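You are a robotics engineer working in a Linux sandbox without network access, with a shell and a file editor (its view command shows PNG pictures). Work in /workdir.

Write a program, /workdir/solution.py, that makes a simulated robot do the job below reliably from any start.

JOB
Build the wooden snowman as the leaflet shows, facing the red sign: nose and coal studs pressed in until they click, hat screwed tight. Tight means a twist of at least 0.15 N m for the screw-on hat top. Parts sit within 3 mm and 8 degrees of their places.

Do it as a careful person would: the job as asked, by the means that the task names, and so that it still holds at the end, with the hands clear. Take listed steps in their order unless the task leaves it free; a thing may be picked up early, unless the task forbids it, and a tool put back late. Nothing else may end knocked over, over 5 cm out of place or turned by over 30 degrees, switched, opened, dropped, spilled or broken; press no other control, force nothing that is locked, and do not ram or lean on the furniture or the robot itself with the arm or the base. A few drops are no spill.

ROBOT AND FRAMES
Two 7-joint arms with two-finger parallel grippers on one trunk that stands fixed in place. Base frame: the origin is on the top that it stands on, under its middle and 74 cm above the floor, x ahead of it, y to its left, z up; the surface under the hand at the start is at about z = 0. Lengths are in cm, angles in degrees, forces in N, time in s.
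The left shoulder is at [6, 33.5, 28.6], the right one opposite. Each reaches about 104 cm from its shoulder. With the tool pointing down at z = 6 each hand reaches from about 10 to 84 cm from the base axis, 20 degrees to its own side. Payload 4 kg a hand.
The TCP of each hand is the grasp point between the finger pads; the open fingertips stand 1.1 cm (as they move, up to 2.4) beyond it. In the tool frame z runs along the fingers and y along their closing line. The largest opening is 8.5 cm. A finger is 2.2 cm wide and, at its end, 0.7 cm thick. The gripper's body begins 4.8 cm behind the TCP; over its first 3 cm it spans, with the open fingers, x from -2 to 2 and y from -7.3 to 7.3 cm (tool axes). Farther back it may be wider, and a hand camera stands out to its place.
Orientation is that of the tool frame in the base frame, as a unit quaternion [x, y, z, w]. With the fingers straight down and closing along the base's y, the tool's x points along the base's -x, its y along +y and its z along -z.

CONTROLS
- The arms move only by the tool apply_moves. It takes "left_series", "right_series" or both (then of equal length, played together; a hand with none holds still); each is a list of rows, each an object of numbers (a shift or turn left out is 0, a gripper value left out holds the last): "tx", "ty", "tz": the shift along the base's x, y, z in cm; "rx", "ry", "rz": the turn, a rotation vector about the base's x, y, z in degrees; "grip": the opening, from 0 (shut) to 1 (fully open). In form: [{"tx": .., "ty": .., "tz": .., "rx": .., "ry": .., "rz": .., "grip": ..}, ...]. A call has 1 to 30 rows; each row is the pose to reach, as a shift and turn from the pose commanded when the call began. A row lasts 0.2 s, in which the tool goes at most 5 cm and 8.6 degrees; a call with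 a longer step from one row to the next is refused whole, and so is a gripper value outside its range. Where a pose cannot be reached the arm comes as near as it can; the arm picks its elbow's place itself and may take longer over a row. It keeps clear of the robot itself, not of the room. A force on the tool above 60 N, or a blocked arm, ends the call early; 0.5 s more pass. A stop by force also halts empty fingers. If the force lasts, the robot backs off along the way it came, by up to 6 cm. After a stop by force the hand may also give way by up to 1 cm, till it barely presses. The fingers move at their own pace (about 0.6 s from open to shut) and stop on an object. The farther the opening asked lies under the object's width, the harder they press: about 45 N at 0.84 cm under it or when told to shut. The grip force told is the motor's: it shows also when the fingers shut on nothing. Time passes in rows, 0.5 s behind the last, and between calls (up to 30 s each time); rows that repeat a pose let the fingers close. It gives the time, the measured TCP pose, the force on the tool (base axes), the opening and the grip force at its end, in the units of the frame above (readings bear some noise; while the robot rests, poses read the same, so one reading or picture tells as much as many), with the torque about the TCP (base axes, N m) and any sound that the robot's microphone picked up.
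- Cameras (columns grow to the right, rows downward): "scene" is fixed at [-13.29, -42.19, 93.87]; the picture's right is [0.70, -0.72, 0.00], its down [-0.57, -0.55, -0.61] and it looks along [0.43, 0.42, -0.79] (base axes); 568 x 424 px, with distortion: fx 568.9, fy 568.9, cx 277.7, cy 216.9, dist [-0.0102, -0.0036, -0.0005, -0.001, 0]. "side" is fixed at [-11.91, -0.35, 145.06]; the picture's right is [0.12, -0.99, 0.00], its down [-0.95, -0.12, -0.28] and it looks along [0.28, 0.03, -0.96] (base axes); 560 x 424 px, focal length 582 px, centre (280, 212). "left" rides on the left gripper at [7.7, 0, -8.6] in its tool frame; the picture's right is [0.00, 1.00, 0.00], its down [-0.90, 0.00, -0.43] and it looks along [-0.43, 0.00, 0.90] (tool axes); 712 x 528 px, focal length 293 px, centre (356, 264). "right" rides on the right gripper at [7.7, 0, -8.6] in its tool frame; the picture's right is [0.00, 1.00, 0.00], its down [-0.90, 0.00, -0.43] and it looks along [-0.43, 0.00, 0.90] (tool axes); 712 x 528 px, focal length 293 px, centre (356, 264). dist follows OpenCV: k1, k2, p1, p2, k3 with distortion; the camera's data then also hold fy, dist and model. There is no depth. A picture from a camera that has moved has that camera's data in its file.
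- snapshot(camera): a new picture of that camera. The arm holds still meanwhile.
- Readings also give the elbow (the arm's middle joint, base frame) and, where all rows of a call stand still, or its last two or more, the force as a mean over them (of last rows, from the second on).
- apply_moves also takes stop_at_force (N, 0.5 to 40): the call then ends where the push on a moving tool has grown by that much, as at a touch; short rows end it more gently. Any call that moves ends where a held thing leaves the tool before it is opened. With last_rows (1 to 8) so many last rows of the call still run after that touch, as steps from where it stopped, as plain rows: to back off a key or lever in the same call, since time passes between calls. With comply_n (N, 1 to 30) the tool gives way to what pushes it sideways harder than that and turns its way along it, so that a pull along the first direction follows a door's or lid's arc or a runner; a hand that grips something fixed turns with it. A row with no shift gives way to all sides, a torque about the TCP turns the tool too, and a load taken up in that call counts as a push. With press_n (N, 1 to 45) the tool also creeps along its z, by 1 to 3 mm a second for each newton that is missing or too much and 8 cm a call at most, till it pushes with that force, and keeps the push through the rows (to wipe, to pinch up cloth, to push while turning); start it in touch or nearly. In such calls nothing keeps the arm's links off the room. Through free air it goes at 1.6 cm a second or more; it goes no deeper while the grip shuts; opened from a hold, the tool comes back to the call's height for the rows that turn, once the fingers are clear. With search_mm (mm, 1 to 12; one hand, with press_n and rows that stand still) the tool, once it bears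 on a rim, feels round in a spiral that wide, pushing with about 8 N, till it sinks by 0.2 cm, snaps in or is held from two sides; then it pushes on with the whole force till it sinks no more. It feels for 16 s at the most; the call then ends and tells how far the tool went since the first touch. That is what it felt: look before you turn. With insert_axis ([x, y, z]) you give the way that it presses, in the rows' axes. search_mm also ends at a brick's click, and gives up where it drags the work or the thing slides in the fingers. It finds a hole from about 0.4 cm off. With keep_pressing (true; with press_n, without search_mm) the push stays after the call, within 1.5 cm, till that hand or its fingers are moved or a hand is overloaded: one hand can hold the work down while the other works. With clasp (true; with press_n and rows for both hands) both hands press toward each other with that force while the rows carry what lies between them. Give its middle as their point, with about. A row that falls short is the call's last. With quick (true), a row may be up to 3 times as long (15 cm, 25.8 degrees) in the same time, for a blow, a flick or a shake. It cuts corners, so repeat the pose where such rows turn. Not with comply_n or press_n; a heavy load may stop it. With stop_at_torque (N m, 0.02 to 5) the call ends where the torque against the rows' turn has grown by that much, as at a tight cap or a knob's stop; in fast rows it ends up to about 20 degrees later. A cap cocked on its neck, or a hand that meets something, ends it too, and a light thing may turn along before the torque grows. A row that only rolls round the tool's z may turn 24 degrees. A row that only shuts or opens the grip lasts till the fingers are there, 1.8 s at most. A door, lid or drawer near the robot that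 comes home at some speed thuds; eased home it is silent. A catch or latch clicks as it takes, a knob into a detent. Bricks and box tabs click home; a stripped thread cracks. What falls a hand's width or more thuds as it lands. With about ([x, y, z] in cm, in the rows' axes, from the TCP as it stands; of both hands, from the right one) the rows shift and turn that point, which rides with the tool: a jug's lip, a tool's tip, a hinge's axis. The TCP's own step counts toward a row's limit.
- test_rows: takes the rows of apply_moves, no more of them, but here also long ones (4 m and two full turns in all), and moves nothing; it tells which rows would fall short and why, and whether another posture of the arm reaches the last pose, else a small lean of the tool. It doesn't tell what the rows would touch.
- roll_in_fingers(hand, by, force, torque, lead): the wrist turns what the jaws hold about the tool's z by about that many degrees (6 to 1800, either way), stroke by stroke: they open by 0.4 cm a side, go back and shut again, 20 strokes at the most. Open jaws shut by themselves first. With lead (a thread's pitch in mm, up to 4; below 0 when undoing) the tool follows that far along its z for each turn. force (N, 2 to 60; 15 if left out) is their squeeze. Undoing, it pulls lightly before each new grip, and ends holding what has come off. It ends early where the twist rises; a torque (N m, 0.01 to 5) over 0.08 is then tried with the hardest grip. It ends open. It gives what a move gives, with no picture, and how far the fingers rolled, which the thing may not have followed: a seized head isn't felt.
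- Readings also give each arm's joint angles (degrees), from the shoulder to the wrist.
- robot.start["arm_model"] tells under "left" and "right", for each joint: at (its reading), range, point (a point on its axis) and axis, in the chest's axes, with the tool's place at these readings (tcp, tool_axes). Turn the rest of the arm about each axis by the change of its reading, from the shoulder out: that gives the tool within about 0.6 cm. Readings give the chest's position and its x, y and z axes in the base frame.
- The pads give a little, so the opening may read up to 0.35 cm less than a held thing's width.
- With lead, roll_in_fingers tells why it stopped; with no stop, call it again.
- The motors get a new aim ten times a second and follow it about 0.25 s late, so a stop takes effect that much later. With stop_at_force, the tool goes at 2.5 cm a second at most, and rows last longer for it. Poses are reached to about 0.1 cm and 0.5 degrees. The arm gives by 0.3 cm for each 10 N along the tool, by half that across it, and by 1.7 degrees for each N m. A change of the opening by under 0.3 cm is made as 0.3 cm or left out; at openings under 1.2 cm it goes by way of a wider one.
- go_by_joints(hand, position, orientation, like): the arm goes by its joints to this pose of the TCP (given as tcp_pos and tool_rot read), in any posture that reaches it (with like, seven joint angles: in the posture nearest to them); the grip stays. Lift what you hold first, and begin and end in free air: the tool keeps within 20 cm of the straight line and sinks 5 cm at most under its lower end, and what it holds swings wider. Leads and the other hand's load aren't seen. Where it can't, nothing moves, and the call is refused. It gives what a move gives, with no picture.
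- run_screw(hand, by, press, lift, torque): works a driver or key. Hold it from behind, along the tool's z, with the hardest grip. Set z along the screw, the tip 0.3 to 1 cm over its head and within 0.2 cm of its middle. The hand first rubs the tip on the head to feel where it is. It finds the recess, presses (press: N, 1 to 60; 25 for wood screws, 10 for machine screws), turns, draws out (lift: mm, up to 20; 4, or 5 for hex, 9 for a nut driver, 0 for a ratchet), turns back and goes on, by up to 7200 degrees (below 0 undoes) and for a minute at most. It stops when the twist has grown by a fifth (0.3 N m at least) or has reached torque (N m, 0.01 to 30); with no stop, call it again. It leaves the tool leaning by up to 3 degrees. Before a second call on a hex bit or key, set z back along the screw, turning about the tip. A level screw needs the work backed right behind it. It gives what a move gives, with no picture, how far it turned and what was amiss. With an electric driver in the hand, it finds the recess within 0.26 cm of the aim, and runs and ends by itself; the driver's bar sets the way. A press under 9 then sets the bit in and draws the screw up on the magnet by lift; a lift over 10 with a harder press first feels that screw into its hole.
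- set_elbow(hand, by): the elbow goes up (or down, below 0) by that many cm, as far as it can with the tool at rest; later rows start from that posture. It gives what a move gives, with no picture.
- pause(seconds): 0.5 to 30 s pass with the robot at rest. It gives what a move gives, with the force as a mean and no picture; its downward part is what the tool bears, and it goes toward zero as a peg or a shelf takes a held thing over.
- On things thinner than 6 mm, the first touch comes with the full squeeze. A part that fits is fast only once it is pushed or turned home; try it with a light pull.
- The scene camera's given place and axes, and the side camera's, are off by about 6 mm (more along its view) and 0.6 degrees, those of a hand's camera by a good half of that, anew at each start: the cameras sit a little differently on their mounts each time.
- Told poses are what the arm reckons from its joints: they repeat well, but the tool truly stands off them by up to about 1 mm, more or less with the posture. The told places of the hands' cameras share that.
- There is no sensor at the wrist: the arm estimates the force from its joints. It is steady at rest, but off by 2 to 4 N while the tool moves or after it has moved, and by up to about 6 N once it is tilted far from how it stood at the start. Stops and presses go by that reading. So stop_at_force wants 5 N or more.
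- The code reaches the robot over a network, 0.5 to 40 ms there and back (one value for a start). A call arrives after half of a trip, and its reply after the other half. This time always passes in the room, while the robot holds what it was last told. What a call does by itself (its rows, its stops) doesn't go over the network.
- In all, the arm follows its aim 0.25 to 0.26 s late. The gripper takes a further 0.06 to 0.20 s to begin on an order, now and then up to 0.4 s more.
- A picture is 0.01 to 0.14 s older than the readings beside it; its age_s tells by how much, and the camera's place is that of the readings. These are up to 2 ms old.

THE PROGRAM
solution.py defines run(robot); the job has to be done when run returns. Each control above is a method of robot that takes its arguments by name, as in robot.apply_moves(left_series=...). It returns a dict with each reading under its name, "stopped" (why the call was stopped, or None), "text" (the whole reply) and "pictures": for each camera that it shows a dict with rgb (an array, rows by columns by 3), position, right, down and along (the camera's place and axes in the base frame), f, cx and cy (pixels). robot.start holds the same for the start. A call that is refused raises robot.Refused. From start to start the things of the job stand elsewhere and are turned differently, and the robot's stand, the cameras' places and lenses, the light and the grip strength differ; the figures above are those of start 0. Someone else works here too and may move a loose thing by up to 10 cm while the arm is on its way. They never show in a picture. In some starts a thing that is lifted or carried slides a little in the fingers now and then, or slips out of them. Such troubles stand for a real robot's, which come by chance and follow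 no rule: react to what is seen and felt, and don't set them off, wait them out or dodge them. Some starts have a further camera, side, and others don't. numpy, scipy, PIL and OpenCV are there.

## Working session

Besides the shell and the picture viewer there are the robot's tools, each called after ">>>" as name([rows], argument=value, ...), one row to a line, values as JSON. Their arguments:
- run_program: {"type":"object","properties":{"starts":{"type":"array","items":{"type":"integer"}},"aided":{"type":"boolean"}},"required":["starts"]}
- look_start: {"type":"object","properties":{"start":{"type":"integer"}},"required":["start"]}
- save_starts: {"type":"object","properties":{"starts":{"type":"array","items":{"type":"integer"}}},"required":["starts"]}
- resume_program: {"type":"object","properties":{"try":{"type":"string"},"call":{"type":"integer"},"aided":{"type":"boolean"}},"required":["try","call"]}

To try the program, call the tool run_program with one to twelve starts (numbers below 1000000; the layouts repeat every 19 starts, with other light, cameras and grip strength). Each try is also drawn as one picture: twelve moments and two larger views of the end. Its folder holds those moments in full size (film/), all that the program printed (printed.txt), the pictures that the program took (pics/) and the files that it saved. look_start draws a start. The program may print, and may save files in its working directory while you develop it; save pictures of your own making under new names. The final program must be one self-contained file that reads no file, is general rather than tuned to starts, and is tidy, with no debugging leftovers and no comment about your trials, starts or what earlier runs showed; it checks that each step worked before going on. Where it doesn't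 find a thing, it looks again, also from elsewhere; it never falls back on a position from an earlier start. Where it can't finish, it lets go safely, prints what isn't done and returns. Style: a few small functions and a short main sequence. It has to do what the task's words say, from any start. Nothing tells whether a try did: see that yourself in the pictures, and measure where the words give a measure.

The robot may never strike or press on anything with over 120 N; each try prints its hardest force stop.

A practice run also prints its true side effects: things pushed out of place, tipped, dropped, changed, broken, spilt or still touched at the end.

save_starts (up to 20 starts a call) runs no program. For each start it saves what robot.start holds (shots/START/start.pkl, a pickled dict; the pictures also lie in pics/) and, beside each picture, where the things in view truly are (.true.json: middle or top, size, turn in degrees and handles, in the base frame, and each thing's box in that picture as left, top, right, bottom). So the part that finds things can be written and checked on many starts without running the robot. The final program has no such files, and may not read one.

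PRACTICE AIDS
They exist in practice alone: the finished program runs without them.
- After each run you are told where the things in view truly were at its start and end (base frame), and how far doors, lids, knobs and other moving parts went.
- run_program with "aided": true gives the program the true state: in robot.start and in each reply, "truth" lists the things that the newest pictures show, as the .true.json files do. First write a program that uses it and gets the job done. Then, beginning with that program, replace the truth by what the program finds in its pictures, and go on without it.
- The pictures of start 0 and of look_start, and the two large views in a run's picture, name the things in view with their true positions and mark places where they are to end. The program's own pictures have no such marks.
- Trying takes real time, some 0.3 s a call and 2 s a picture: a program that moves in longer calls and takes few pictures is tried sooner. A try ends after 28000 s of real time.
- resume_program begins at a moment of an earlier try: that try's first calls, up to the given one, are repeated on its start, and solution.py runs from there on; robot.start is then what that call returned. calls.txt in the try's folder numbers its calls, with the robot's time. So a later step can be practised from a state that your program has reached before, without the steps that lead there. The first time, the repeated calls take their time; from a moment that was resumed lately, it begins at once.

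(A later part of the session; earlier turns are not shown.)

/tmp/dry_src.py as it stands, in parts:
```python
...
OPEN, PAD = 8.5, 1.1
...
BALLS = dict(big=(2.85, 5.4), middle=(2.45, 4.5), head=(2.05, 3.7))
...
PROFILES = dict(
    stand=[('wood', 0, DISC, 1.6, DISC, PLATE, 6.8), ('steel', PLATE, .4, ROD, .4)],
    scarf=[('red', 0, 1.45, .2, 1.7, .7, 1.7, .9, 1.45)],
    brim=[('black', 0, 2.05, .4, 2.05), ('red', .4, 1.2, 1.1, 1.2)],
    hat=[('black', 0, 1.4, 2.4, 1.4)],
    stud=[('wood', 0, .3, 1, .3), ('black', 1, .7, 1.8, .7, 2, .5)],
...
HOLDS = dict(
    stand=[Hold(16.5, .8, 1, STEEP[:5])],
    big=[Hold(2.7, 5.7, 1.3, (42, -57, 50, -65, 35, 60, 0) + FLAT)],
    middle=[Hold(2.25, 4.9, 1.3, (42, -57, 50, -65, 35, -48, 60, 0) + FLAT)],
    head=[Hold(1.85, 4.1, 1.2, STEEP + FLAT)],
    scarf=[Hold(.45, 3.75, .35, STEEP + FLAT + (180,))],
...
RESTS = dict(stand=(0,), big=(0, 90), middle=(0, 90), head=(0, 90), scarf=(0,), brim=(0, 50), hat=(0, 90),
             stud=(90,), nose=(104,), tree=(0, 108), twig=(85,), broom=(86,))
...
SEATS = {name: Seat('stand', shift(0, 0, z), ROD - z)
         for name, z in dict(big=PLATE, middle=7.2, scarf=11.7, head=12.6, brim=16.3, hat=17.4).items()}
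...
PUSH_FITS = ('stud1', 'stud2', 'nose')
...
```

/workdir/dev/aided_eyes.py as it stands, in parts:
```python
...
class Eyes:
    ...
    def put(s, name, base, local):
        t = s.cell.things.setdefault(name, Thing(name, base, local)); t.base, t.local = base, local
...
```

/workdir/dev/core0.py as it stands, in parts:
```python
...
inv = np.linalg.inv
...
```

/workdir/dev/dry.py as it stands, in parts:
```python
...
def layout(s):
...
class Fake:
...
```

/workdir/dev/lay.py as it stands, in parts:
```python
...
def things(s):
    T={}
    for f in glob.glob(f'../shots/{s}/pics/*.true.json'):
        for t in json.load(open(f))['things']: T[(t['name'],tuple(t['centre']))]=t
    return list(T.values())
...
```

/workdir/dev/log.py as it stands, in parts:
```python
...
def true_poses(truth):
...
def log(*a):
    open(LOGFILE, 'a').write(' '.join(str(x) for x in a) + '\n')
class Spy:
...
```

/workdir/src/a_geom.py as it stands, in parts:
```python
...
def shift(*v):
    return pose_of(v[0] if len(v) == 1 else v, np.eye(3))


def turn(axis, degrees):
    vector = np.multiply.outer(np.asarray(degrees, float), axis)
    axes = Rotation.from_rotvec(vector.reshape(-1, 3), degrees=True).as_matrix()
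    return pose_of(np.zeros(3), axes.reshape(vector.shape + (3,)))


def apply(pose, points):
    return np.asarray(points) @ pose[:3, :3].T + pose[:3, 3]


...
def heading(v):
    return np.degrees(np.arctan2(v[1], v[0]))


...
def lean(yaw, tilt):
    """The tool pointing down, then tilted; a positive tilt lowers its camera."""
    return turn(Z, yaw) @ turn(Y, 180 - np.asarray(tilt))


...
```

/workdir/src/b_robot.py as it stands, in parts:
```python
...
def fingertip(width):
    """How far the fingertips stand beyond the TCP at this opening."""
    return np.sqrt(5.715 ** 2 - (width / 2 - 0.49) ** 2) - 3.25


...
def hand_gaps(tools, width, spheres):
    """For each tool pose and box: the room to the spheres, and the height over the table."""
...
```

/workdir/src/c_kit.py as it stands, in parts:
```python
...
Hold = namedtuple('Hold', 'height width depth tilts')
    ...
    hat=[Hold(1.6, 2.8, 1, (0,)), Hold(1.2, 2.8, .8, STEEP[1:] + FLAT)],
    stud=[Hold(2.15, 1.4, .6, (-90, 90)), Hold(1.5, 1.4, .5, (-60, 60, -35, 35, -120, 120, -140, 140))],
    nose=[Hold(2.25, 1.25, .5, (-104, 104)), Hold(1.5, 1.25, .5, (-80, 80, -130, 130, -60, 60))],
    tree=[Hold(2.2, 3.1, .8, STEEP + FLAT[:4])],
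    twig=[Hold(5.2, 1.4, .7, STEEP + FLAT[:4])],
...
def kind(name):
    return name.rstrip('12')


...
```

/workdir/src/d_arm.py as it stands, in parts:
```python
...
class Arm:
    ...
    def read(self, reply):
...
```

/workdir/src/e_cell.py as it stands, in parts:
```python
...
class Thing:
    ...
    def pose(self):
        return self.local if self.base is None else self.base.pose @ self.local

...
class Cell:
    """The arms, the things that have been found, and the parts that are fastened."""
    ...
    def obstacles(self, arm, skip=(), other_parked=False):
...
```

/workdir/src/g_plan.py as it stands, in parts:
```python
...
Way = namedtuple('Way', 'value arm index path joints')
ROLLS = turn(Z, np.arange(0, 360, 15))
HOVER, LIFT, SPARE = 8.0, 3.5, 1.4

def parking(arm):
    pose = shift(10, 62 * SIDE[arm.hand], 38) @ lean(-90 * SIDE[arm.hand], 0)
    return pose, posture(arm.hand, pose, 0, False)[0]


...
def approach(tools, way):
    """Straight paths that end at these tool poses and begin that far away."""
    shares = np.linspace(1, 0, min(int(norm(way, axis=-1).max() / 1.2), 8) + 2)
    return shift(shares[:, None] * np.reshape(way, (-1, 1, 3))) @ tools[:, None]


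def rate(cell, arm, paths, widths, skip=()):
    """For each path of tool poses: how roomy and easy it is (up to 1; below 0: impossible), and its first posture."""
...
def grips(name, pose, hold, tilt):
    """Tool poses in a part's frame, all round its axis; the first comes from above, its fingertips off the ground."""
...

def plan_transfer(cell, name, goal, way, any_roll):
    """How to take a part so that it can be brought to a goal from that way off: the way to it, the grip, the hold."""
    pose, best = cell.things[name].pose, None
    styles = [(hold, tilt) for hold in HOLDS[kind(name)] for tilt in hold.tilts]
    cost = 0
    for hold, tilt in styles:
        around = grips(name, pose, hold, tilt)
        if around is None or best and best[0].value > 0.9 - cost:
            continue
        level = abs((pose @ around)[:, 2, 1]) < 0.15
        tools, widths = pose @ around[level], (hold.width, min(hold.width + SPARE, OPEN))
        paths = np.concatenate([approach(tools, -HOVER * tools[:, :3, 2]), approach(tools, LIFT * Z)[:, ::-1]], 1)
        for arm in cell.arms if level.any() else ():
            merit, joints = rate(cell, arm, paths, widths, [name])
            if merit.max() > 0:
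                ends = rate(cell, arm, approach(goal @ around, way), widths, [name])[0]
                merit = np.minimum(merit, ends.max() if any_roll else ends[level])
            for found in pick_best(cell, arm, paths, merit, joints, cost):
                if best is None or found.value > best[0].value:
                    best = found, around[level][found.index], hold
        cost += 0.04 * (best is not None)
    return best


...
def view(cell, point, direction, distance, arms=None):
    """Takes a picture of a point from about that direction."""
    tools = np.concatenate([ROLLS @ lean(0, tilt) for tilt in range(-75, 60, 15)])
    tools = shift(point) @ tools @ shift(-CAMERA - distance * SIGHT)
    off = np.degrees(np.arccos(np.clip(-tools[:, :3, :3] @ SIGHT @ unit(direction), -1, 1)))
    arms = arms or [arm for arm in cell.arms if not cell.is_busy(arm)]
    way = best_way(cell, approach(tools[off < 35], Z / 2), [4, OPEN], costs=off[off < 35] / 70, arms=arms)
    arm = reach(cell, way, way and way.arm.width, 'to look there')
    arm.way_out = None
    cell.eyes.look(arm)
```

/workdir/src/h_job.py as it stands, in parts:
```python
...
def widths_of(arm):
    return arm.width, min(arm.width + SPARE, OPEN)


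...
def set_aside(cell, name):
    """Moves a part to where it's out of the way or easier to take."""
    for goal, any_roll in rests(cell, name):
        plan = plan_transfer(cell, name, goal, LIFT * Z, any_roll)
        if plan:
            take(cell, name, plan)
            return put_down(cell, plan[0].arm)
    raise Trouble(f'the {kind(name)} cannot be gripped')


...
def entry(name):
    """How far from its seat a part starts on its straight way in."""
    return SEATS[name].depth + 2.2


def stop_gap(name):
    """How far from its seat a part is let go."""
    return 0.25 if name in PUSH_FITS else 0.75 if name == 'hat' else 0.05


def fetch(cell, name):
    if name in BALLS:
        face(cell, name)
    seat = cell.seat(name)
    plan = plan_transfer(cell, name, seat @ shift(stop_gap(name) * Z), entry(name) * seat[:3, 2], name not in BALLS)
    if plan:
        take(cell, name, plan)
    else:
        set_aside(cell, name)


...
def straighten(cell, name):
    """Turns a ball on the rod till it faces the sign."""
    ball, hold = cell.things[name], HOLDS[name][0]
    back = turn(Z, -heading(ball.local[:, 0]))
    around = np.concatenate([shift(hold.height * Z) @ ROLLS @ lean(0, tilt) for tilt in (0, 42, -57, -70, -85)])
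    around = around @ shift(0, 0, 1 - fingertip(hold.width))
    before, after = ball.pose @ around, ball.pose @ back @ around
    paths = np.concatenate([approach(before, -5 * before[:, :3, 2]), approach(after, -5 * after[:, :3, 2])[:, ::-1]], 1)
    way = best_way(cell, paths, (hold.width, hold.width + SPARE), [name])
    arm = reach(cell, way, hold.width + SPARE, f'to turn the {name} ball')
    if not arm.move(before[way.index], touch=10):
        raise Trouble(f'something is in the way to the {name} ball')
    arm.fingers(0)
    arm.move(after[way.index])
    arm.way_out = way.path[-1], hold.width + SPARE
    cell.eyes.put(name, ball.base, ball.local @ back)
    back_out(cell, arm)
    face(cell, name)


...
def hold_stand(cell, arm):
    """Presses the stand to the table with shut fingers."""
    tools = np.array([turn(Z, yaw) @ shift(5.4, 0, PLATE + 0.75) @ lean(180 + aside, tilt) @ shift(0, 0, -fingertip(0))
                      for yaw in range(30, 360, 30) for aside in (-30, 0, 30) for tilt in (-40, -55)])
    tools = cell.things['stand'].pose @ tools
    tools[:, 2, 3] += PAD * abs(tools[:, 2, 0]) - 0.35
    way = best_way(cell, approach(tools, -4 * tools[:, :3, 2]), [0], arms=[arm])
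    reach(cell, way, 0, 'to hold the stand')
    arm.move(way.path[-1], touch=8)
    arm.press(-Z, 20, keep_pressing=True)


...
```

```bash
cd /workdir/src; python - <<'E'
p='h_job.py'; s=open(p).read()
s=s.replace("lean(180 + aside, tilt)","lean(aside, tilt)").replace("for tilt in (-40, -55)])","for tilt in (-48, -60)])")
s=s.replace("""    plan = plan_transfer(cell, name, seat @ shift(stop_gap(name) * Z), entry(name) * seat[:3, 2], name not in BALLS)
""","""    goal, way = seat @ shift(stop_gap(name) * Z), (entry(name) - stop_gap(name)) * seat[:3, 2]
    plan = plan_transfer(cell, name, goal, way, name not in BALLS, HOLDS[kind(name)][:1])
""")
s=s.replace("plan = plan_transfer(cell, name, goal, LIFT * Z, any_roll)","plan = plan_transfer(cell, name, goal, LIFT * Z, any_roll, HOLDS[kind(name)])")
open(p,'w').write(s)
p='g_plan.py'; s=open(p).read()
s=s.replace("def plan_transfer(cell, name, goal, way, any_roll):","def plan_transfer(cell, name, goal, way, any_roll, holds):").replace("""    styles = [(hold, tilt) for hold in HOLDS[kind(name)] for tilt in hold.tilts]
    cost = 0
    for hold, tilt in styles:""","""    cost = 0
    for hold, tilt in [(hold, tilt) for hold in holds for tilt in hold.tilts]:""").replace("cost += 0.04 * (best is not None)","cost += 0.08 * (best is not None)")
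open(p,'w').write(s)
p='../dev/log.py'; s=open(p).read()
s=s.replace("goal, way, any_roll)","goal, way, any_roll, holds)"); open(p,'w').write(s)
E
cd ../dev; cat > sitemap.py <<'E'
from dry import *
import dry
dry.LOGFILE='/dev/null'
f=Fake(0); cell=Cell(Spy(f)); cell.clutter=np.zeros((0,4))
for a in cell.arms: a.pose,a.joints=parking(a)
def ops(site):
    cell.things={}; E=cell.eyes; E.put('stand',None,site); out={}
    for name,seat in SEATS.items():
        goal=cell.seat(name); hold=HOLDS[kind(name)][0]; v={a.hand:-1 for a in cell.arms}
        rest=turn(Y,RESTS[kind(name)][0] if kind(name) in('stud','nose') else 0)
        if name in ('big','head','hat','stud1','stud2','nose','tree','broom','twig1','twig2'):
          for k,tilt in enumerate(hold.tilts[:5 if kind(name) in ('twig','tree','broom') else 2 if name=='big' else 1]):
            g=grips(name,rest,hold,tilt)
            for a in cell.arms:
                m,_=rate(cell,a,approach(goal@shift(stop_gap(name)*Z)@g,entry(name)*goal[:3,2]),(hold.width,hold.width+SPARE)); v[a.hand]=max(v[a.hand],m.max())
          out[name]=v
        E.put(name,cell.things[seat.base],seat.pose)
        if name in PUSH_FITS:
            ball=cell.things[seat.base]; radius,height=BALLS[ball.name]; span=2*radius+PROFILES[kind(name)][-1][-2]-seat.depth
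            around=np.array([shift(span/2+.1-radius,0,height/2)@lean(yaw,tilt) for yaw in(90,-90) for tilt in np.arange(-50,-91,-8)])@shift(0,0,.9-fingertip(span)); tools=ball.pose@around
            m=max(rate(cell,a,approach(tools,-6*tools[:,:3,2]),(span,OPEN),[ball.name,name])[0].max() for a in cell.arms); out['p'+name]=dict(left=m,right=m)
    return out
for x in map(int,sys.argv[1].split(',')):
    for y in (0,6,12,18,24):
        o=ops(shift(x,y,0)@turn(Z,int(sys.argv[2])))
        print(x,y,' '.join('%s:%s'%(n,'/'.join('%d'%(v*10) if v>0 else '-' for v in d.values())) for n,d in o.items()),flush=True)
E
(python sitemap.py 22,26,30 180 > /tmp/a.txt & python sitemap.py 34,38,42 180 > /tmp/b.txt; wait); cat /tmp/a.txt /tmp/b.txt
```

```text
22 0 big:9/9 head:9/9 hat:9/9 stud1:-/- pstud1:-/- stud2:-/- pstud2:5/5 nose:-/- pnose:-/- broom:9/6 tree:-/- twig1:9/9 twig2:9/9
22 6 big:9/9 head:9/9 hat:9/9 stud1:-/- pstud1:6/6 stud2:-/- pstud2:7/7 nose:-/- pnose:2/2 broom:9/8 tree:-/- twig1:9/9 twig2:9/9
22 12 big:9/9 head:9/9 hat:9/9 stud1:-/- pstud1:8/8 stud2:-/- pstud2:7/7 nose:-/1 pnose:4/4 broom:9/8 tree:-/- twig1:9/9 twig2:9/8
22 18 big:9/9 head:8/9 hat:9/9 stud1:-/- pstud1:8/8 stud2:-/- pstud2:8/8 nose:2/4 pnose:5/5 broom:9/8 tree:-/- twig1:9/9 twig2:9/-
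22 24 big:9/9 head:5/9 hat:9/9 stud1:-/- pstud1:8/8 stud2:6/5 pstud2:8/8 nose:5/5 pnose:7/7 broom:9/9 tree:-/- twig1:9/9 twig2:9/-
26 0 big:9/9 head:9/9 hat:9/9 stud1:-/- pstud1:4/4 stud2:-/- pstud2:6/6 nose:1/1 pnose:-/- broom:9/8 tree:-/- twig1:9/9 twig2:9/9
26 6 big:9/9 head:9/9 hat:9/9 stud1:-/- pstud1:5/5 stud2:2/- pstud2:7/7 nose:2/2 pnose:1/1 broom:9/8 tree:-/- twig1:9/9 twig2:9/9
26 12 big:9/9 head:9/9 hat:9/9 stud1:-/- pstud1:8/8 stud2:5/2 pstud2:7/7 nose:3/4 pnose:4/4 broom:9/8 tree:-/- twig1:9/9 twig2:9/7
26 18 big:9/9 head:9/9 hat:9/9 stud1:-/- pstud1:8/8 stud2:6/3 pstud2:8/8 nose:5/5 pnose:7/7 broom:9/8 tree:-/- twig1:9/9 twig2:9/-
26 24 big:9/9 head:8/9 hat:9/9 stud1:-/- pstud1:8/8 stud2:6/6 pstud2:8/8 nose:5/5 pnose:7/7 broom:9/9 tree:-/- twig1:9/9 twig2:9/-
30 0 big:9/9 head:9/9 hat:9/9 stud1:-/- pstud1:6/6 stud2:2/2 pstud2:7/7 nose:4/4 pnose:5/5 broom:9/8 tree:-/- twig1:9/9 twig2:9/9
30 6 big:9/9 head:9/9 hat:9/9 stud1:-/- pstud1:7/7 stud2:3/3 pstud2:8/8 nose:5/5 pnose:5/5 broom:9/8 tree:-/- twig1:9/9 twig2:9/9
30 12 big:9/9 head:9/9 hat:9/9 stud1:-/- pstud1:8/8 stud2:5/4 pstud2:8/8 nose:5/5 pnose:7/7 broom:9/9 tree:-/- twig1:9/9 twig2:9/7
30 18 big:9/9 head:9/9 hat:9/9 stud1:-/- pstud1:8/8 stud2:6/5 pstud2:8/8 nose:5/5 pnose:7/7 broom:9/9 tree:-/- twig1:9/9 twig2:9/-
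30 24 big:9/9 head:9/9 hat:9/9 stud1:-/- pstud1:8/8 stud2:6/6 pstud2:8/8 nose:5/5 pnose:7/7 broom:9/9 tree:-/- twig1:9/9 twig2:9/-
34 0 big:9/9 head:9/9 hat:9/9 stud1:-/- pstud1:8/8 stud2:4/4 pstud2:8/8 nose:5/5 pnose:7/7 broom:9/9 tree:-/- twig1:9/9 twig2:9/9
34 6 big:9/9 head:9/9 hat:9/9 stud1:-/- pstud1:8/8 stud2:5/5 pstud2:8/8 nose:5/5 pnose:7/7 broom:9/9 tree:-/- twig1:9/9 twig2:9/9
34 12 big:9/9 head:9/9 hat:9/9 stud1:-/- pstud1:8/8 stud2:5/5 pstud2:8/8 nose:5/5 pnose:7/7 broom:9/9 tree:-/- twig1:9/9 twig2:9/6
34 18 big:9/9 head:9/9 hat:9/9 stud1:-/- pstud1:8/8 stud2:6/6 pstud2:8/8 nose:5/5 pnose:7/7 broom:9/9 tree:-/- twig1:9/9 twig2:9/-
34 24 big:9/9 head:9/8 hat:9/8 stud1:-/- pstud1:8/8 stud2:7/6 pstud2:8/8 nose:5/5 pnose:7/7 broom:9/9 tree:-/- twig1:9/9 twig2:9/-
38 0 big:9/9 head:9/9 hat:9/9 stud1:-/- pstud1:8/8 stud2:5/5 pstud2:8/8 nose:5/5 pnose:7/7 broom:9/9 tree:-/- twig1:9/9 twig2:9/9
38 6 big:9/9 head:9/9 hat:9/9 stud1:-/- pstud1:8/8 stud2:6/5 pstud2:8/8 nose:5/5 pnose:7/7 broom:9/9 tree:-/- twig1:9/9 twig2:9/9
38 12 big:9/9 head:9/9 hat:9/9 stud1:-/- pstud1:8/8 stud2:6/6 pstud2:8/8 nose:5/5 pnose:7/7 broom:9/9 tree:-/- twig1:9/9 twig2:9/5
38 18 big:9/9 head:9/9 hat:9/9 stud1:-/- pstud1:8/8 stud2:6/6 pstud2:8/8 nose:5/5 pnose:7/7 broom:9/9 tree:-/- twig1:9/9 twig2:9/-
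38 24 big:9/9 head:9/6 hat:9/6 stud1:-/- pstud1:8/8 stud2:7/6 pstud2:8/8 nose:5/5 pnose:7/7 broom:9/9 tree:-/- twig1:9/9 twig2:9/-
42 0 big:9/9 head:9/9 hat:9/9 stud1:-/- pstud1:8/8 stud2:6/6 pstud2:8/8 nose:5/5 pnose:7/7 broom:9/9 tree:-/- twig1:9/9 twig2:9/9
42 6 big:9/9 head:9/9 hat:9/9 stud1:-/- pstud1:8/8 stud2:6/6 pstud2:8/8 nose:5/5 pnose:7/7 broom:9/9 tree:-/- twig1:9/9 twig2:9/9
42 12 big:9/9 head:9/9 hat:9/9 stud1:-/- pstud1:8/8 stud2:6/6 pstud2:8/8 nose:5/5 pnose:7/7 broom:9/9 tree:-/- twig1:9/9 twig2:9/-
42 18 big:9/9 head:9/9 hat:9/8 stud1:-/- pstud1:8/8 stud2:6/6 pstud2:8/8 nose:5/5 pnose:7/7 broom:9/9 tree:-/- twig1:9/9 twig2:9/-
42 24 big:9/9 head:9/- hat:9/- stud1:-/- pstud1:8/8 stud2:7/6 pstud2:8/8 nose:5/5 pnose:7/7 broom:9/9 tree:-/- twig1:9/9 twig2:9/-
```

```bash
cd /workdir; grep -h "^EV" runs/009*/log.txt runs/00[678]*/log.txt | grep "tree\|twig\|broom\|nose\|stud" | sort | cut -c1-220; sed -n 4p dev/exp3.py | cut -c250-
```

```text
EV broom right 1.59 27.7 held d [-0.1 -0.1 -0.1] rot [0. 0. 0.]
EV broom right 1.6 26.5 held d [-0.  0.  0.] rot [-0.  0. -0.]
EV broom right 1.63 22.7 held d [ 0.   0.1 -0. ] rot [-0.  0.  0.]
EV broom right 1.63 23.7 held d [ 0. -0.  0.] rot [-0.  0. -0.]
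EV broom right 1.63 26.9 held d [-0.  -0.1  0. ] rot [-0. -0. -1.]
EV broom right 1.63 32.0 held d [-0.1  0.1  0. ] rot [ 0. -0.  0.]
EV broom right 1.63 38.0 held d [-0.   0.  -0.1] rot [-0.  0. -0.]
EV broom right 1.65 35.2 held d [ 0.1 -0.1 -0.1] rot [0. 0. 1.]
EV nose nopick
EV nose nopick
EV nose nopick
EV nose nopick
EV nose nopick
EV nose nopick
EV nose nopick
EV nose nopick
EV stud1 left 1.35 27.8 held d [ 0.5  0.6 -0. ] rot [ -0.   0. -90.]
EV stud1 left 1.36 22.7 held d [ 0.5  0.6 -0. ] rot [ -0.   0. -87.]
EV stud1 left 1.36 23.8 held d [ 0.5 -0.6 -0. ] rot [ 0.  0. 95.]
EV stud1 left 1.36 32.1 held d [ 0.5 -0.5 -0. ] rot [ 0. -0. 90.]
EV stud1 right 0.0 21.4 lost before 0 [([23.4, -41.9, 0.7], -51.0, 90, [0.0, 1.4]), ([22.3, -18.5, 0.7], -132.0, 90, [0.0, 1.4])] from [ 32.31 -43.99]
EV stud1 right 1.35 35.0 held d [ 0.5 -0.5 -0. ] rot [ 0.  0. 85.]
EV stud1 right 1.36 26.7 held d [ 0.4  0.6 -0.1] rot [ -0.   0. -91.]
EV stud1 right 1.36 37.8 held d [ 0.5 -0.5 -0.1] rot [ 0.  0. 90.]
EV tree left 3.12 38.1 held d [-0.1 -0.   0. ] rot [ 0.  0. -0.]
EV tree left 3.13 22.7 held d [ 0.  -0.   0.1] rot [-0.  0. -0.]
EV tree left 3.13 23.8 held d [-0.   0.1  0. ] rot [0. 0. 0.]
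EV tree left 3.16 28.4 held d [-0.1  0.1  0. ] rot [-0. -0. -1.]
EV tree left 3.17 26.6 held d [ 0.1 -0.  -0. ] rot [0. 0. 0.]
EV tree left 3.17 26.7 held d [-0.1 -0.1  0. ] rot [0. 0. 1.]
EV tree right 3.13 34.8 held d [-0.  -0.1 -0.3] rot [-0.  0. -0.]
EV tree right 3.17 31.9 held d [ 0. -0. -0.] rot [-0. -0.  0.]
EV twig1 left 1.36 26.9 held d [-0. -0.  0.] rot [-0.  0. -1.]
EV twig1 left 1.4 24.0 held d [ 0.  -0.   0.1] rot [0. 0. 0.]
EV twig1 left 1.4 27.3 held d [-0.1  0.1  0. ] rot [ 0. -0. -0.]
EV twig1 left 1.4 37.7 held d [ 0.1 -0.  -0. ] rot [ -0.   0. -31.]
EV twig1 right 1.35 35.1 held d [ 0.1 -0.1 -0. ] rot [ 0.  0. -0.]
EV twig1 right 1.36 23.3 held d [0. 0. 0.] rot [0. 0. 0.]
EV twig1 right 1.36 31.9 held d [-0. -0.  0.] rot [ 0.  0. -0.]
EV twig1 right 1.41 26.3 held d [ 0.  -0.   0.1] rot [0. 0. 0.]
ee',(0,),2.2,3.1,1),('twig1',(0,),5.1,1.4,1.2),('broom',(0,),7.8,1.6,1.5)):
```

```bash
cd /workdir/src; python - <<'E'
p='c_kit.py'; s=open(p).read()
s=s.replace("tree=[Hold(2.2, 3.1, .8,","tree=[Hold(2.1, 3.1, .5,").replace("Hold(2.15, 1.4, .6,","Hold(2.25, 1.4, .6,")
open(p,'w').write(s)
p='g_plan.py'; s=open(p).read()
s=s.replace("np.arange(0, 360, 15))","np.arange(0, 360, 7.5))").replace("HOVER, LIFT, SPARE = 8.0, 3.5, 1.4","HOVER, LIFT = 8.0, 3.5\nSPARE, LOOSE = 1.4, 0.8")
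s=s.replace("approach(goal @ around, way), widths, [name])","approach(goal @ around, way), (hold.width, hold.width + LOOSE), [name])")
s=s.replace("np.concatenate([ROLLS @ lean(0, tilt) for tilt in range(-75, 60, 15)])","np.concatenate([ROLLS[::2] @ lean(0, tilt) for tilt in range(-75, 60, 15)])")
open(p,'w').write(s)
p='h_job.py'; s=open(p).read()
s=s.replace("return arm.width, min(arm.width + SPARE, OPEN)","return arm.width, arm.width + LOOSE")
s=s.replace("shift(hold.height * Z) @ ROLLS @ lean","shift(hold.height * Z) @ ROLLS[::2] @ lean")
open(p,'w').write(s)
E
cd ../dev; sed -i 's/hold.width+SPARE/hold.width+LOOSE/' sitemap.py
(python sitemap.py 28,31 180 > /tmp/a.txt & python sitemap.py 34,38 180 > /tmp/b.txt; wait); cat /tmp/a.txt /tmp/b.txt; python - <<'E'
from dry import *
for l in range(19):
    P={n:T for n,T,t in true_poses(layout(l))}
    B=np.array([apply(P['board'],[a,b,0]) for a in(-10.5,10.5) for b in (-5.2,5.2)]); L=apply(P['leaflet'],[[-21,0,0],[21,0,0]])
    print(l,'board ymax %.1f x %.1f-%.1f'%(B[:,1].max(),B[:,0].min(),B[:,0].max()),'leaf',L[:,:2].round().ravel(),'stand',P['stand'][:2,3],'%.0f'%heading(P['stand'][:,0]), 'parts in board', [apply(inv(P['board']),T[:3,3])[:2].round(1).tolist() for n,T,t in true_poses(layout(l)) if n in('twig','broom')])
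E
```

```text
28 0 big:9/9 head:9/9 hat:9/9 stud1:-/- pstud1:4/4 stud2:-/- pstud2:7/7 nose:3/3 pnose:-/- broom:9/8 tree:-/- twig1:9/9 twig2:9/9
28 6 big:9/9 head:9/9 hat:9/9 stud1:-/- pstud1:5/5 stud2:4/- pstud2:7/7 nose:3/4 pnose:4/4 broom:9/8 tree:-/- twig1:9/9 twig2:9/9
28 12 big:9/9 head:9/9 hat:9/9 stud1:-/- pstud1:8/8 stud2:6/4 pstud2:7/7 nose:5/5 pnose:5/5 broom:9/9 tree:-/- twig1:9/9 twig2:9/7
28 18 big:9/9 head:9/9 hat:9/9 stud1:-/- pstud1:8/8 stud2:7/5 pstud2:8/8 nose:5/5 pnose:7/7 broom:9/9 tree:-/- twig1:9/9 twig2:9/-
28 24 big:9/9 head:9/9 hat:9/9 stud1:-/- pstud1:8/8 stud2:7/7 pstud2:8/8 nose:5/5 pnose:7/7 broom:9/9 tree:-/- twig1:9/9 twig2:9/-
31 0 big:9/9 head:9/9 hat:9/9 stud1:-/- pstud1:7/7 stud2:3/3 pstud2:8/8 nose:5/5 pnose:6/6 broom:9/8 tree:-/- twig1:9/9 twig2:9/9
31 6 big:9/9 head:9/9 hat:9/9 stud1:-/- pstud1:8/8 stud2:4/4 pstud2:8/8 nose:5/5 pnose:6/6 broom:9/9 tree:-/- twig1:9/9 twig2:9/9
31 12 big:9/9 head:9/9 hat:9/9 stud1:-/- pstud1:8/8 stud2:6/4 pstud2:8/8 nose:5/5 pnose:7/7 broom:9/9 tree:-/- twig1:9/9 twig2:9/7
31 18 big:9/9 head:9/9 hat:9/9 stud1:-/- pstud1:8/8 stud2:7/7 pstud2:8/8 nose:5/5 pnose:7/7 broom:9/9 tree:-/- twig1:9/9 twig2:9/-
31 24 big:9/9 head:9/9 hat:9/9 stud1:-/- pstud1:8/8 stud2:7/7 pstud2:8/8 nose:5/5 pnose:7/7 broom:9/9 tree:-/- twig1:9/9 twig2:9/-
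34 0 big:9/9 head:9/9 hat:9/9 stud1:-/- pstud1:8/8 stud2:5/5 pstud2:8/8 nose:5/5 pnose:7/7 broom:9/9 tree:-/- twig1:9/9 twig2:9/9
34 6 big:9/9 head:9/9 hat:9/9 stud1:-/- pstud1:8/8 stud2:5/5 pstud2:8/8 nose:5/5 pnose:7/7 broom:9/9 tree:-/- twig1:9/9 twig2:9/9
34 12 big:9/9 head:9/9 hat:9/9 stud1:-/- pstud1:8/8 stud2:6/6 pstud2:8/8 nose:5/5 pnose:7/7 broom:9/9 tree:-/- twig1:9/9 twig2:9/6
34 18 big:9/9 head:9/9 hat:9/9 stud1:-/- pstud1:8/8 stud2:7/7 pstud2:8/8 nose:5/5 pnose:7/7 broom:9/9 tree:-/- twig1:9/9 twig2:9/-
34 24 big:9/9 head:9/8 hat:9/8 stud1:-/- pstud1:8/8 stud2:7/7 pstud2:8/8 nose:5/5 pnose:7/7 broom:9/9 tree:-/- twig1:9/9 twig2:9/-
38 0 big:9/9 head:9/9 hat:9/9 stud1:-/- pstud1:8/8 stud2:6/6 pstud2:8/8 nose:5/5 pnose:7/7 broom:9/9 tree:-/- twig1:9/9 twig2:9/9
38 6 big:9/9 head:9/9 hat:9/9 stud1:-/- pstud1:8/8 stud2:7/7 pstud2:8/8 nose:5/5 pnose:7/7 broom:9/9 tree:-/- twig1:9/9 twig2:9/9
38 12 big:9/9 head:9/9 hat:9/9 stud1:-/- pstud1:8/8 stud2:7/7 pstud2:8/8 nose:5/5 pnose:7/7 broom:9/9 tree:-/- twig1:9/9 twig2:9/5
38 18 big:9/9 head:9/9 hat:9/9 stud1:-/- pstud1:8/8 stud2:7/7 pstud2:8/8 nose:5/5 pnose:7/7 broom:9/9 tree:-/- twig1:9/9 twig2:9/-
38 24 big:9/9 head:9/6 hat:9/6 stud1:-/- pstud1:8/8 stud2:7/7 pstud2:8/8 nose:5/5 pnose:7/7 broom:9/9 tree:-/- twig1:9/9 twig2:9/-
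0 board ymax -7.3 x 32.3-43.5 leaf [ 49.  27.  47. -15.] stand [15.4 -8.4] 12 parts in board [[-8.0, 2.7], [-3.0, 2.7], [8.0, 2.8]]
1 board ymax -5.7 x 27.6-38.4 leaf [ 44.  28.  46. -14.] stand [30.7  9.4] -150 parts in board [[-8.1, 2.8], [-3.1, 2.8], [7.9, 2.8]]
2 board ymax -9.2 x 32.5-43.7 leaf [ 52.  32.  52. -10.] stand [30.7  1.5] -174 parts in board [[-8.0, 2.8], [-3.0, 2.8], [8.0, 2.9]]
3 board ymax 2.4 x 32.5-46.1 leaf [ 48.  31.  52. -11.] stand [19.6  0.6] -162 parts in board [[-8.0, 2.7], [-3.1, 2.8], [8.0, 2.8]]
4 board ymax -4.0 x 20.5-32.4 leaf [ 46.  30.  47. -12.] stand [23. 13.] -175 parts in board [[-7.9, 2.7], [-2.9, 2.7], [8.0, 2.8]]
5 board ymax -15.6 x 28.5-40.7 leaf [ 44.  22.  48. -20.] stand [21.4 -6.1] -86 parts in board [[-8.0, 2.9], [-3.0, 2.8], [8.0, 2.8]]
6 board ymax 7.1 x 25.6-36.7 leaf [47. 33. 47. -9.] stand [ 6.8 16.1] 117 parts in board [[-8.0, 2.9], [-3.0, 2.8], [8.0, 2.8]]
7 board ymax -8.1 x 28.2-43.7 leaf [ 49.  29.  48. -13.] stand [18.6  2.2] -175 parts in board [[-8.0, 2.7], [-3.0, 2.8], [8.0, 2.8]]
8 board ymax -0.7 x 27.0-40.2 leaf [44. 35. 46. -7.] stand [13.6 10.9] -6 parts in board [[-8.0, 2.8], [-2.9, 2.8], [8.1, 2.8]]
9 board ymax -7.3 x 36.8-47.2 leaf [ 52.  25.  51. -17.] stand [33.   7.2] 96 parts in board [[-8.0, 2.7], [-3.0, 2.8], [8.0, 2.8]]
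10 board ymax -3.3 x 26.2-38.0 leaf [45. 41. 41. -1.] stand [26.9 13.1] -94 parts in board [[-8.0, 2.7], [-3.0, 2.8], [8.0, 2.8]]
11 board ymax -2.7 x 33.4-44.8 leaf [ 51.  31.  52. -11.] stand [22.6 11.4] -70 parts in board [[-8.0, 2.9], [-3.0, 2.8], [8.1, 2.8]]
12 board ymax -14.4 x 36.5-47.7 leaf [ 53.  21.  50. -21.] stand [23.6 -4.3] -145 parts in board [[-8.0, 2.9], [-3.0, 2.8], [8.0, 2.7]]
13 board ymax 4.1 x 31.8-43.6 leaf [48. 34. 51. -8.] stand [23.3 14. ] -179 parts in board [[-8.0, 2.7], [-3.0, 2.8], [8.0, 2.8]]
14 board ymax -13.4 x 26.9-39.5 leaf [ 48.  32.  42. -10.] stand [26.3 -1.4] -178 parts in board [[-7.9, 2.8], [-2.9, 2.8], [8.0, 2.9]]
15 board ymax -21.0 x 34.2-45.0 leaf [ 51.  18.  50. -24.] stand [34.2 -4.1] -179 parts in board [[-8.0, 2.7], [-3.0, 2.8], [8.1, 2.9]]
16 board ymax -6.6 x 30.3-41.5 leaf [ 44.  24.  50. -17.] stand [34.7  8.3] 90 parts in board [[-8.0, 2.8], [-3.0, 2.8], [8.0, 2.8]]
17 board ymax -4.7 x 30.6-41.8 leaf [47. 34. 47. -8.] stand [17.6 12.3] -9 parts in board [[-8.0, 2.9], [-3.0, 2.8], [8.0, 2.8]]
18 board ymax -1.9 x 29.3-40.1 leaf [49. 36. 47. -6.] stand [24.8 15.2] -97 parts in board [[-8.0, 2.8], [-3.0, 2.7], [8.0, 2.8]]
```

```bash
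cd /workdir/dev; cat > t.py <<'E'
from dry import *
import dry
dry.LOGFILE='/dev/null'
f=Fake(0); cell=Cell(Spy(f)); cell.clutter=np.zeros((0,4))
for a in cell.arms: a.pose,a.joints=parking(a)
E=cell.eyes; E.put('stand',None,shift(33,14,0)@turn(Z,180))
for name,seat in SEATS.items():
    goal=cell.seat(name); hold=HOLDS[kind(name)][0]
    rest=turn(Y,RESTS[kind(name)][0] if kind(name) in('stud','nose') else 0)
    if name in('stud1','tree','nose'):
      for tilt in hold.tilts[:1 if name!='tree' else 3]:
        g=grips(name,rest,hold,tilt); tools=goal@shift(stop_gap(name)*Z)@g
        print(name,tilt)
        for w in (hold.width+LOOSE,):
            room,h=hand_gaps(tools,w,cell.obstacles(cell.arms[0],other_parked=True))
            for i in (range(3,14) if name!='tree' else range(0,48,4)): print(i*7.5,tools[i,:3,2],room[i],h[i].min().round(2))
    E.put(name,cell.things[seat.base],seat.pose)
E
python t.py
```

```text
stud1 -90
22.5 [-0.   -0.38 -0.92] [ 0.63  0.63  1.    1.    1.32  0.25  1.63 -0.05  0.33  0.64  3.    3.    3.    0.27  3.  ] 3.29
30.0 [-0.   -0.5  -0.87] [ 0.63  0.63  1.    1.    1.32  0.25  2.11 -0.04  0.33  1.89  3.    3.    3.    1.56  3.  ] 3.1
37.5 [-0.   -0.61 -0.79] [0.63 0.63 1.   1.   1.32 0.25 2.4  0.01 0.35 3.   3.   3.   3.   2.83 3.  ] 2.94
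45.0 [-0.   -0.71 -0.71] [0.63 0.63 0.89 1.   1.32 0.25 2.3  0.13 0.49 3.   3.   3.   3.   3.   3.  ] 2.77
52.5 [-0.   -0.79 -0.61] [0.63 0.63 0.71 1.   1.03 0.25 1.44 0.35 0.96 3.   3.   3.   3.   3.   3.  ] 2.55
60.0 [ 0.   -0.87 -0.5 ] [0.63 0.63 0.5  1.   0.4  0.28 0.56 0.66 1.76 3.   3.   3.   3.   3.   3.  ] 2.23
67.5 [ 0.   -0.92 -0.38] [ 0.63  0.63  0.32  1.   -0.13  0.44 -0.3   1.06  1.8   3.    3.    3.    3.    3.    3.  ] 1.33
75.0 [ 0.   -0.97 -0.26] [ 0.63  0.63  0.24  1.   -0.71  0.73 -0.86  1.53  1.17  3.    3.    3.    3.    3.    3.  ] 0.24
82.5 [ 0.   -0.99 -0.13] [ 0.63  0.63  0.2   1.   -0.99  1.11 -0.99  2.06  0.56  3.    3.    3.    3.    3.    3.  ] -0.77
90.0 [ 0. -1. -0.] [ 0.63  0.63  0.11  1.   -0.99  1.32 -0.99  2.4   0.05  3.    3.    3.    3.    3.    3.  ] -1.7
97.5 [ 0.   -0.99  0.13] [ 0.34  0.63 -0.29  1.   -0.99  1.32 -0.99  2.4  -0.37  2.78  3.    3.    3.    2.59  3.  ] -5.79
nose -104
22.5 [-0.24 -0.37 -0.9 ] [ 0.46 -0.14  0.9   0.24  0.43 -0.77  1.27 -0.99  0.93  3.    3.    3.    3.    3.    3.  ] 13.2
30.0 [-0.24 -0.49 -0.84] [ 0.46 -0.15  0.9   0.18  0.73 -0.71  1.32 -0.82  1.13  3.    3.    3.    3.    3.    3.  ] 13.02
37.5 [-0.24 -0.59 -0.77] [ 0.46 -0.13  0.9   0.13  1.02 -0.63  1.49 -0.7   1.41  3.    3.    3.    3.    3.    3.  ] 12.87
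45.0 [-0.24 -0.69 -0.69] [ 0.46 -0.1   0.9   0.1   1.02 -0.54  1.74 -0.4   1.75  3.    3.    3.    3.    3.    3.  ] 12.73
52.5 [-0.24 -0.77 -0.59] [ 0.46 -0.05  0.9   0.09  1.02 -0.43  2.05 -0.01  2.15  3.    3.    3.    3.    3.    3.  ] 12.52
60.0 [-0.24 -0.84 -0.49] [ 0.46 -0.01  0.9   0.11  1.02 -0.3   2.2   0.44  2.6   3.    3.    3.    3.    3.    3.  ] 11.99
67.5 [-0.24 -0.9  -0.37] [ 0.46  0.04  0.89  0.14  1.02 -0.02  2.2   0.93  3.    3.    3.    3.    3.    3.    3.  ] 11.09
75.0 [-0.24 -0.94 -0.25] [0.46 0.11 0.81 0.2  1.02 0.29 2.2  1.46 3.   3.   3.   3.   3.   3.   3.  ] 10.06
82.5 [-0.24 -0.96 -0.13] [0.46 0.21 0.73 0.26 1.02 0.47 2.2  1.72 3.   3.   3.   3.   3.   3.   3.  ] 9.11
90.0 [-0.24 -0.97 -0.  ] [0.46 0.3  0.66 0.33 0.45 0.7  1.59 1.97 3.   3.   3.   3.   3.   3.   3.  ] 8.25
97.5 [-0.24 -0.96  0.13] [ 0.46  0.37  0.59  0.39 -0.11  0.97  0.94  2.2   3.    3.    3.    3.    3.    3.    3.  ] 4.26
tree 0
0.0 [ 0.  0. -1.] [ 0.52 -0.56  1.42 -1.2   3.   -1.81  3.   -1.94 -2.45 -0.93  3.    3.    1.62  2.97  3.  ] 2.14
30.0 [ 0.  0. -1.] [ 0.26 -0.52  1.05 -0.72  3.   -1.17  3.   -1.31 -1.43 -0.93  0.55  1.33 -1.01  3.    3.  ] 2.14
60.0 [ 0.  0. -1.] [ 0.25  0.25  0.85  0.84  2.4   0.27  2.56  0.24  0.18 -0.93 -0.28 -0.49 -2.19  3.    3.  ] 2.14
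90.0 [ 0.  0. -1.] [ 0.25  0.25  0.85  0.85  0.98  1.63  1.01  1.72  0.55 -0.93 -0.64 -1.73 -2.19  3.    3.  ] 2.14
120.0 [-0.  0. -1.] [ 0.1   0.25  0.18  0.94 -0.3   3.   -0.36  3.   -0.42 -0.93  1.2   0.52 -2.12  3.    3.  ] 2.14
150.0 [-0.  0. -1.] [-0.74  0.4  -1.24  1.28 -1.77  3.   -1.94  3.   -2.45 -0.93  3.    2.49  0.17  3.    3.  ] 2.14
180.0 [-0.  0. -1.] [-0.56  0.52 -1.2   1.42 -1.81  3.   -1.94  3.   -2.45 -0.93  3.    3.    2.67  2.17  3.  ] 2.14
210.0 [-0. -0. -1.] [-0.52  0.26 -0.72  1.05 -1.17  3.   -1.31  3.   -1.43 -0.93  3.    3.    3.    0.38  3.  ] 2.14
240.0 [-0. -0. -1.] [ 0.25  0.25  0.84  0.85  0.27  2.4   0.24  2.56  0.18 -0.93  3.    3.    3.   -1.67  3.  ] 2.14
270.0 [-0. -0. -1.] [ 0.25  0.25  0.85  0.85  1.63  0.98  1.72  1.01  0.55 -0.93  3.    3.    3.   -2.05  3.  ] 2.14
300.0 [ 0. -0. -1.] [ 0.25  0.1   0.94  0.18  3.   -0.3   3.   -0.36 -0.42 -0.93  3.    3.    3.   -0.63  3.  ] 2.14
330.0 [ 0. -0. -1.] [ 0.4  -0.74  1.28 -1.24  3.   -1.77  3.   -1.94 -2.45 -0.93  3.    3.    3.    1.18  3.  ] 2.14
tree -20
0.0 [ 0.34 -0.   -0.94] [-0.56  0.24 -1.2   1.17 -1.9   3.   -2.15  3.   -2.45  0.33  2.63  2.43 -1.08  3.    3.  ] 1.79
30.0 [ 0.3   0.17 -0.94] [-1.15 -0.05 -1.5   0.74 -2.36  2.92 -1.32  3.   -2.45 -1.69  3.    2.   -0.72  0.89  3.  ] 1.79
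60.0 [ 0.17  0.3  -0.94] [-0.27 -0.09 -0.08  0.5  -0.85  1.82 -0.78  1.85 -2.45 -3.95  3.    1.68  0.7  -0.3   3.  ] 1.79
90.0 [ 0.    0.34 -0.94] [-0.09 -0.04  0.55  0.51  0.83  0.01  0.8  -0.03 -2.11 -5.08  3.    1.61  1.11 -0.61  3.  ] 1.79
120.0 [-0.17  0.3  -0.94] [-0.08 -0.81  0.61 -0.73  2.61 -1.43  2.71 -1.07 -2.45 -2.9   3.    1.81  0.14  0.52  3.  ] 1.79
150.0 [-0.3   0.17 -0.94] [ 0.14 -0.93  1.02 -1.56  2.97 -2.37  3.   -1.68 -2.45 -0.72  3.    2.2  -1.19  2.98  3.  ] 1.79
180.0 [-0.34  0.   -0.94] [ 0.42 -0.56  1.33 -1.18  3.   -1.49  3.   -1.53 -1.45  1.12  1.98  2.43 -0.9   3.    3.  ] 1.79
210.0 [-0.3  -0.17 -0.94] [ 0.35 -0.11  1.22 -0.25  3.   -0.01  3.    0.75  0.97  2.5   0.46  1.54 -0.36  3.    3.  ] 1.79
240.0 [-0.17 -0.3  -0.94] [ 0.18  0.05  0.87  0.55  3.    1.46  3.    2.27  2.58  3.   -1.32  0.56  1.    3.    3.  ] 1.79
270.0 [-0.   -0.34 -0.94] [-0.1  -0.    0.54  0.68  2.09  2.61  2.87  3.    2.95  3.   -1.74  0.28  1.42  3.    3.  ] 1.79
300.0 [ 0.17 -0.3  -0.94] [-0.08  0.22  0.51  1.07  0.89  3.    1.7   3.    1.98  3.   -0.55  0.96  0.44  3.    3.  ] 1.79
330.0 [ 0.3  -0.17 -0.94] [-0.46  0.4  -0.86  1.32 -0.84  3.   -0.23  3.   -0.55  1.94  1.17  2.06 -0.76  3.    3.  ] 1.79
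tree 20
0.0 [ 0.34  0.   -0.94] [ 0.24 -0.56  1.17 -1.2   3.   -1.9   3.   -2.15 -2.45  0.33  3.    3.    3.    1.33  3.  ] 1.79
30.0 [ 0.3   0.17 -0.94] [-0.05 -1.15  0.74 -1.5   2.92 -2.36  3.   -1.32 -2.45 -1.69  3.    2.    2.16  0.7   3.  ] 1.79
60.0 [ 0.17  0.3  -0.94] [-0.09 -0.27  0.5  -0.08  1.82 -0.85  1.85 -0.78 -2.45 -3.95  1.61  1.25  1.93  0.87  3.  ] 1.79
90.0 [ 0.    0.34 -0.94] [-0.04 -0.09  0.51  0.55  0.01  0.83 -0.03  0.8  -2.11 -5.08  0.74  0.78  1.56  1.21  3.  ] 1.79
120.0 [-0.17  0.3  -0.94] [-0.81 -0.08 -0.73  0.61 -1.43  2.61 -1.07  2.71 -2.45 -2.9   3.    2.61  2.52  0.65  3.  ] 1.79
150.0 [-0.3   0.17 -0.94] [-0.93  0.14 -1.56  1.02 -2.37  2.97 -1.68  3.   -2.45 -0.72  3.    3.    3.    0.98  3.  ] 1.79
180.0 [-0.34  0.   -0.94] [-0.56  0.42 -1.18  1.33 -1.49  3.   -1.53  3.   -1.45  1.12  3.    3.    3.    1.33  3.  ] 1.79
210.0 [-0.3  -0.17 -0.94] [-0.11  0.35 -0.25  1.22 -0.01  3.    0.75  3.    0.97  2.5   3.    3.    3.    0.86  3.  ] 1.79
240.0 [-0.17 -0.3  -0.94] [0.05 0.18 0.55 0.87 1.46 3.   2.27 3.   2.58 3.   3.   3.   3.   1.11 3.  ] 1.79
270.0 [-0.   -0.34 -0.94] [-0.   -0.1   0.68  0.54  2.61  2.09  3.    2.87  2.95  3.    3.    3.    3.    1.44  3.  ] 1.79
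300.0 [ 0.17 -0.3  -0.94] [ 0.22 -0.08  1.07  0.51  3.    0.89  3.    1.7   1.98  3.    3.    3.    3.    0.88  3.  ] 1.79
330.0 [ 0.3  -0.17 -0.94] [ 0.4  -0.46  1.32 -0.86  3.   -0.84  3.   -0.23 -0.55  1.94  3.    3.    3.    1.05  3.  ] 1.79
```

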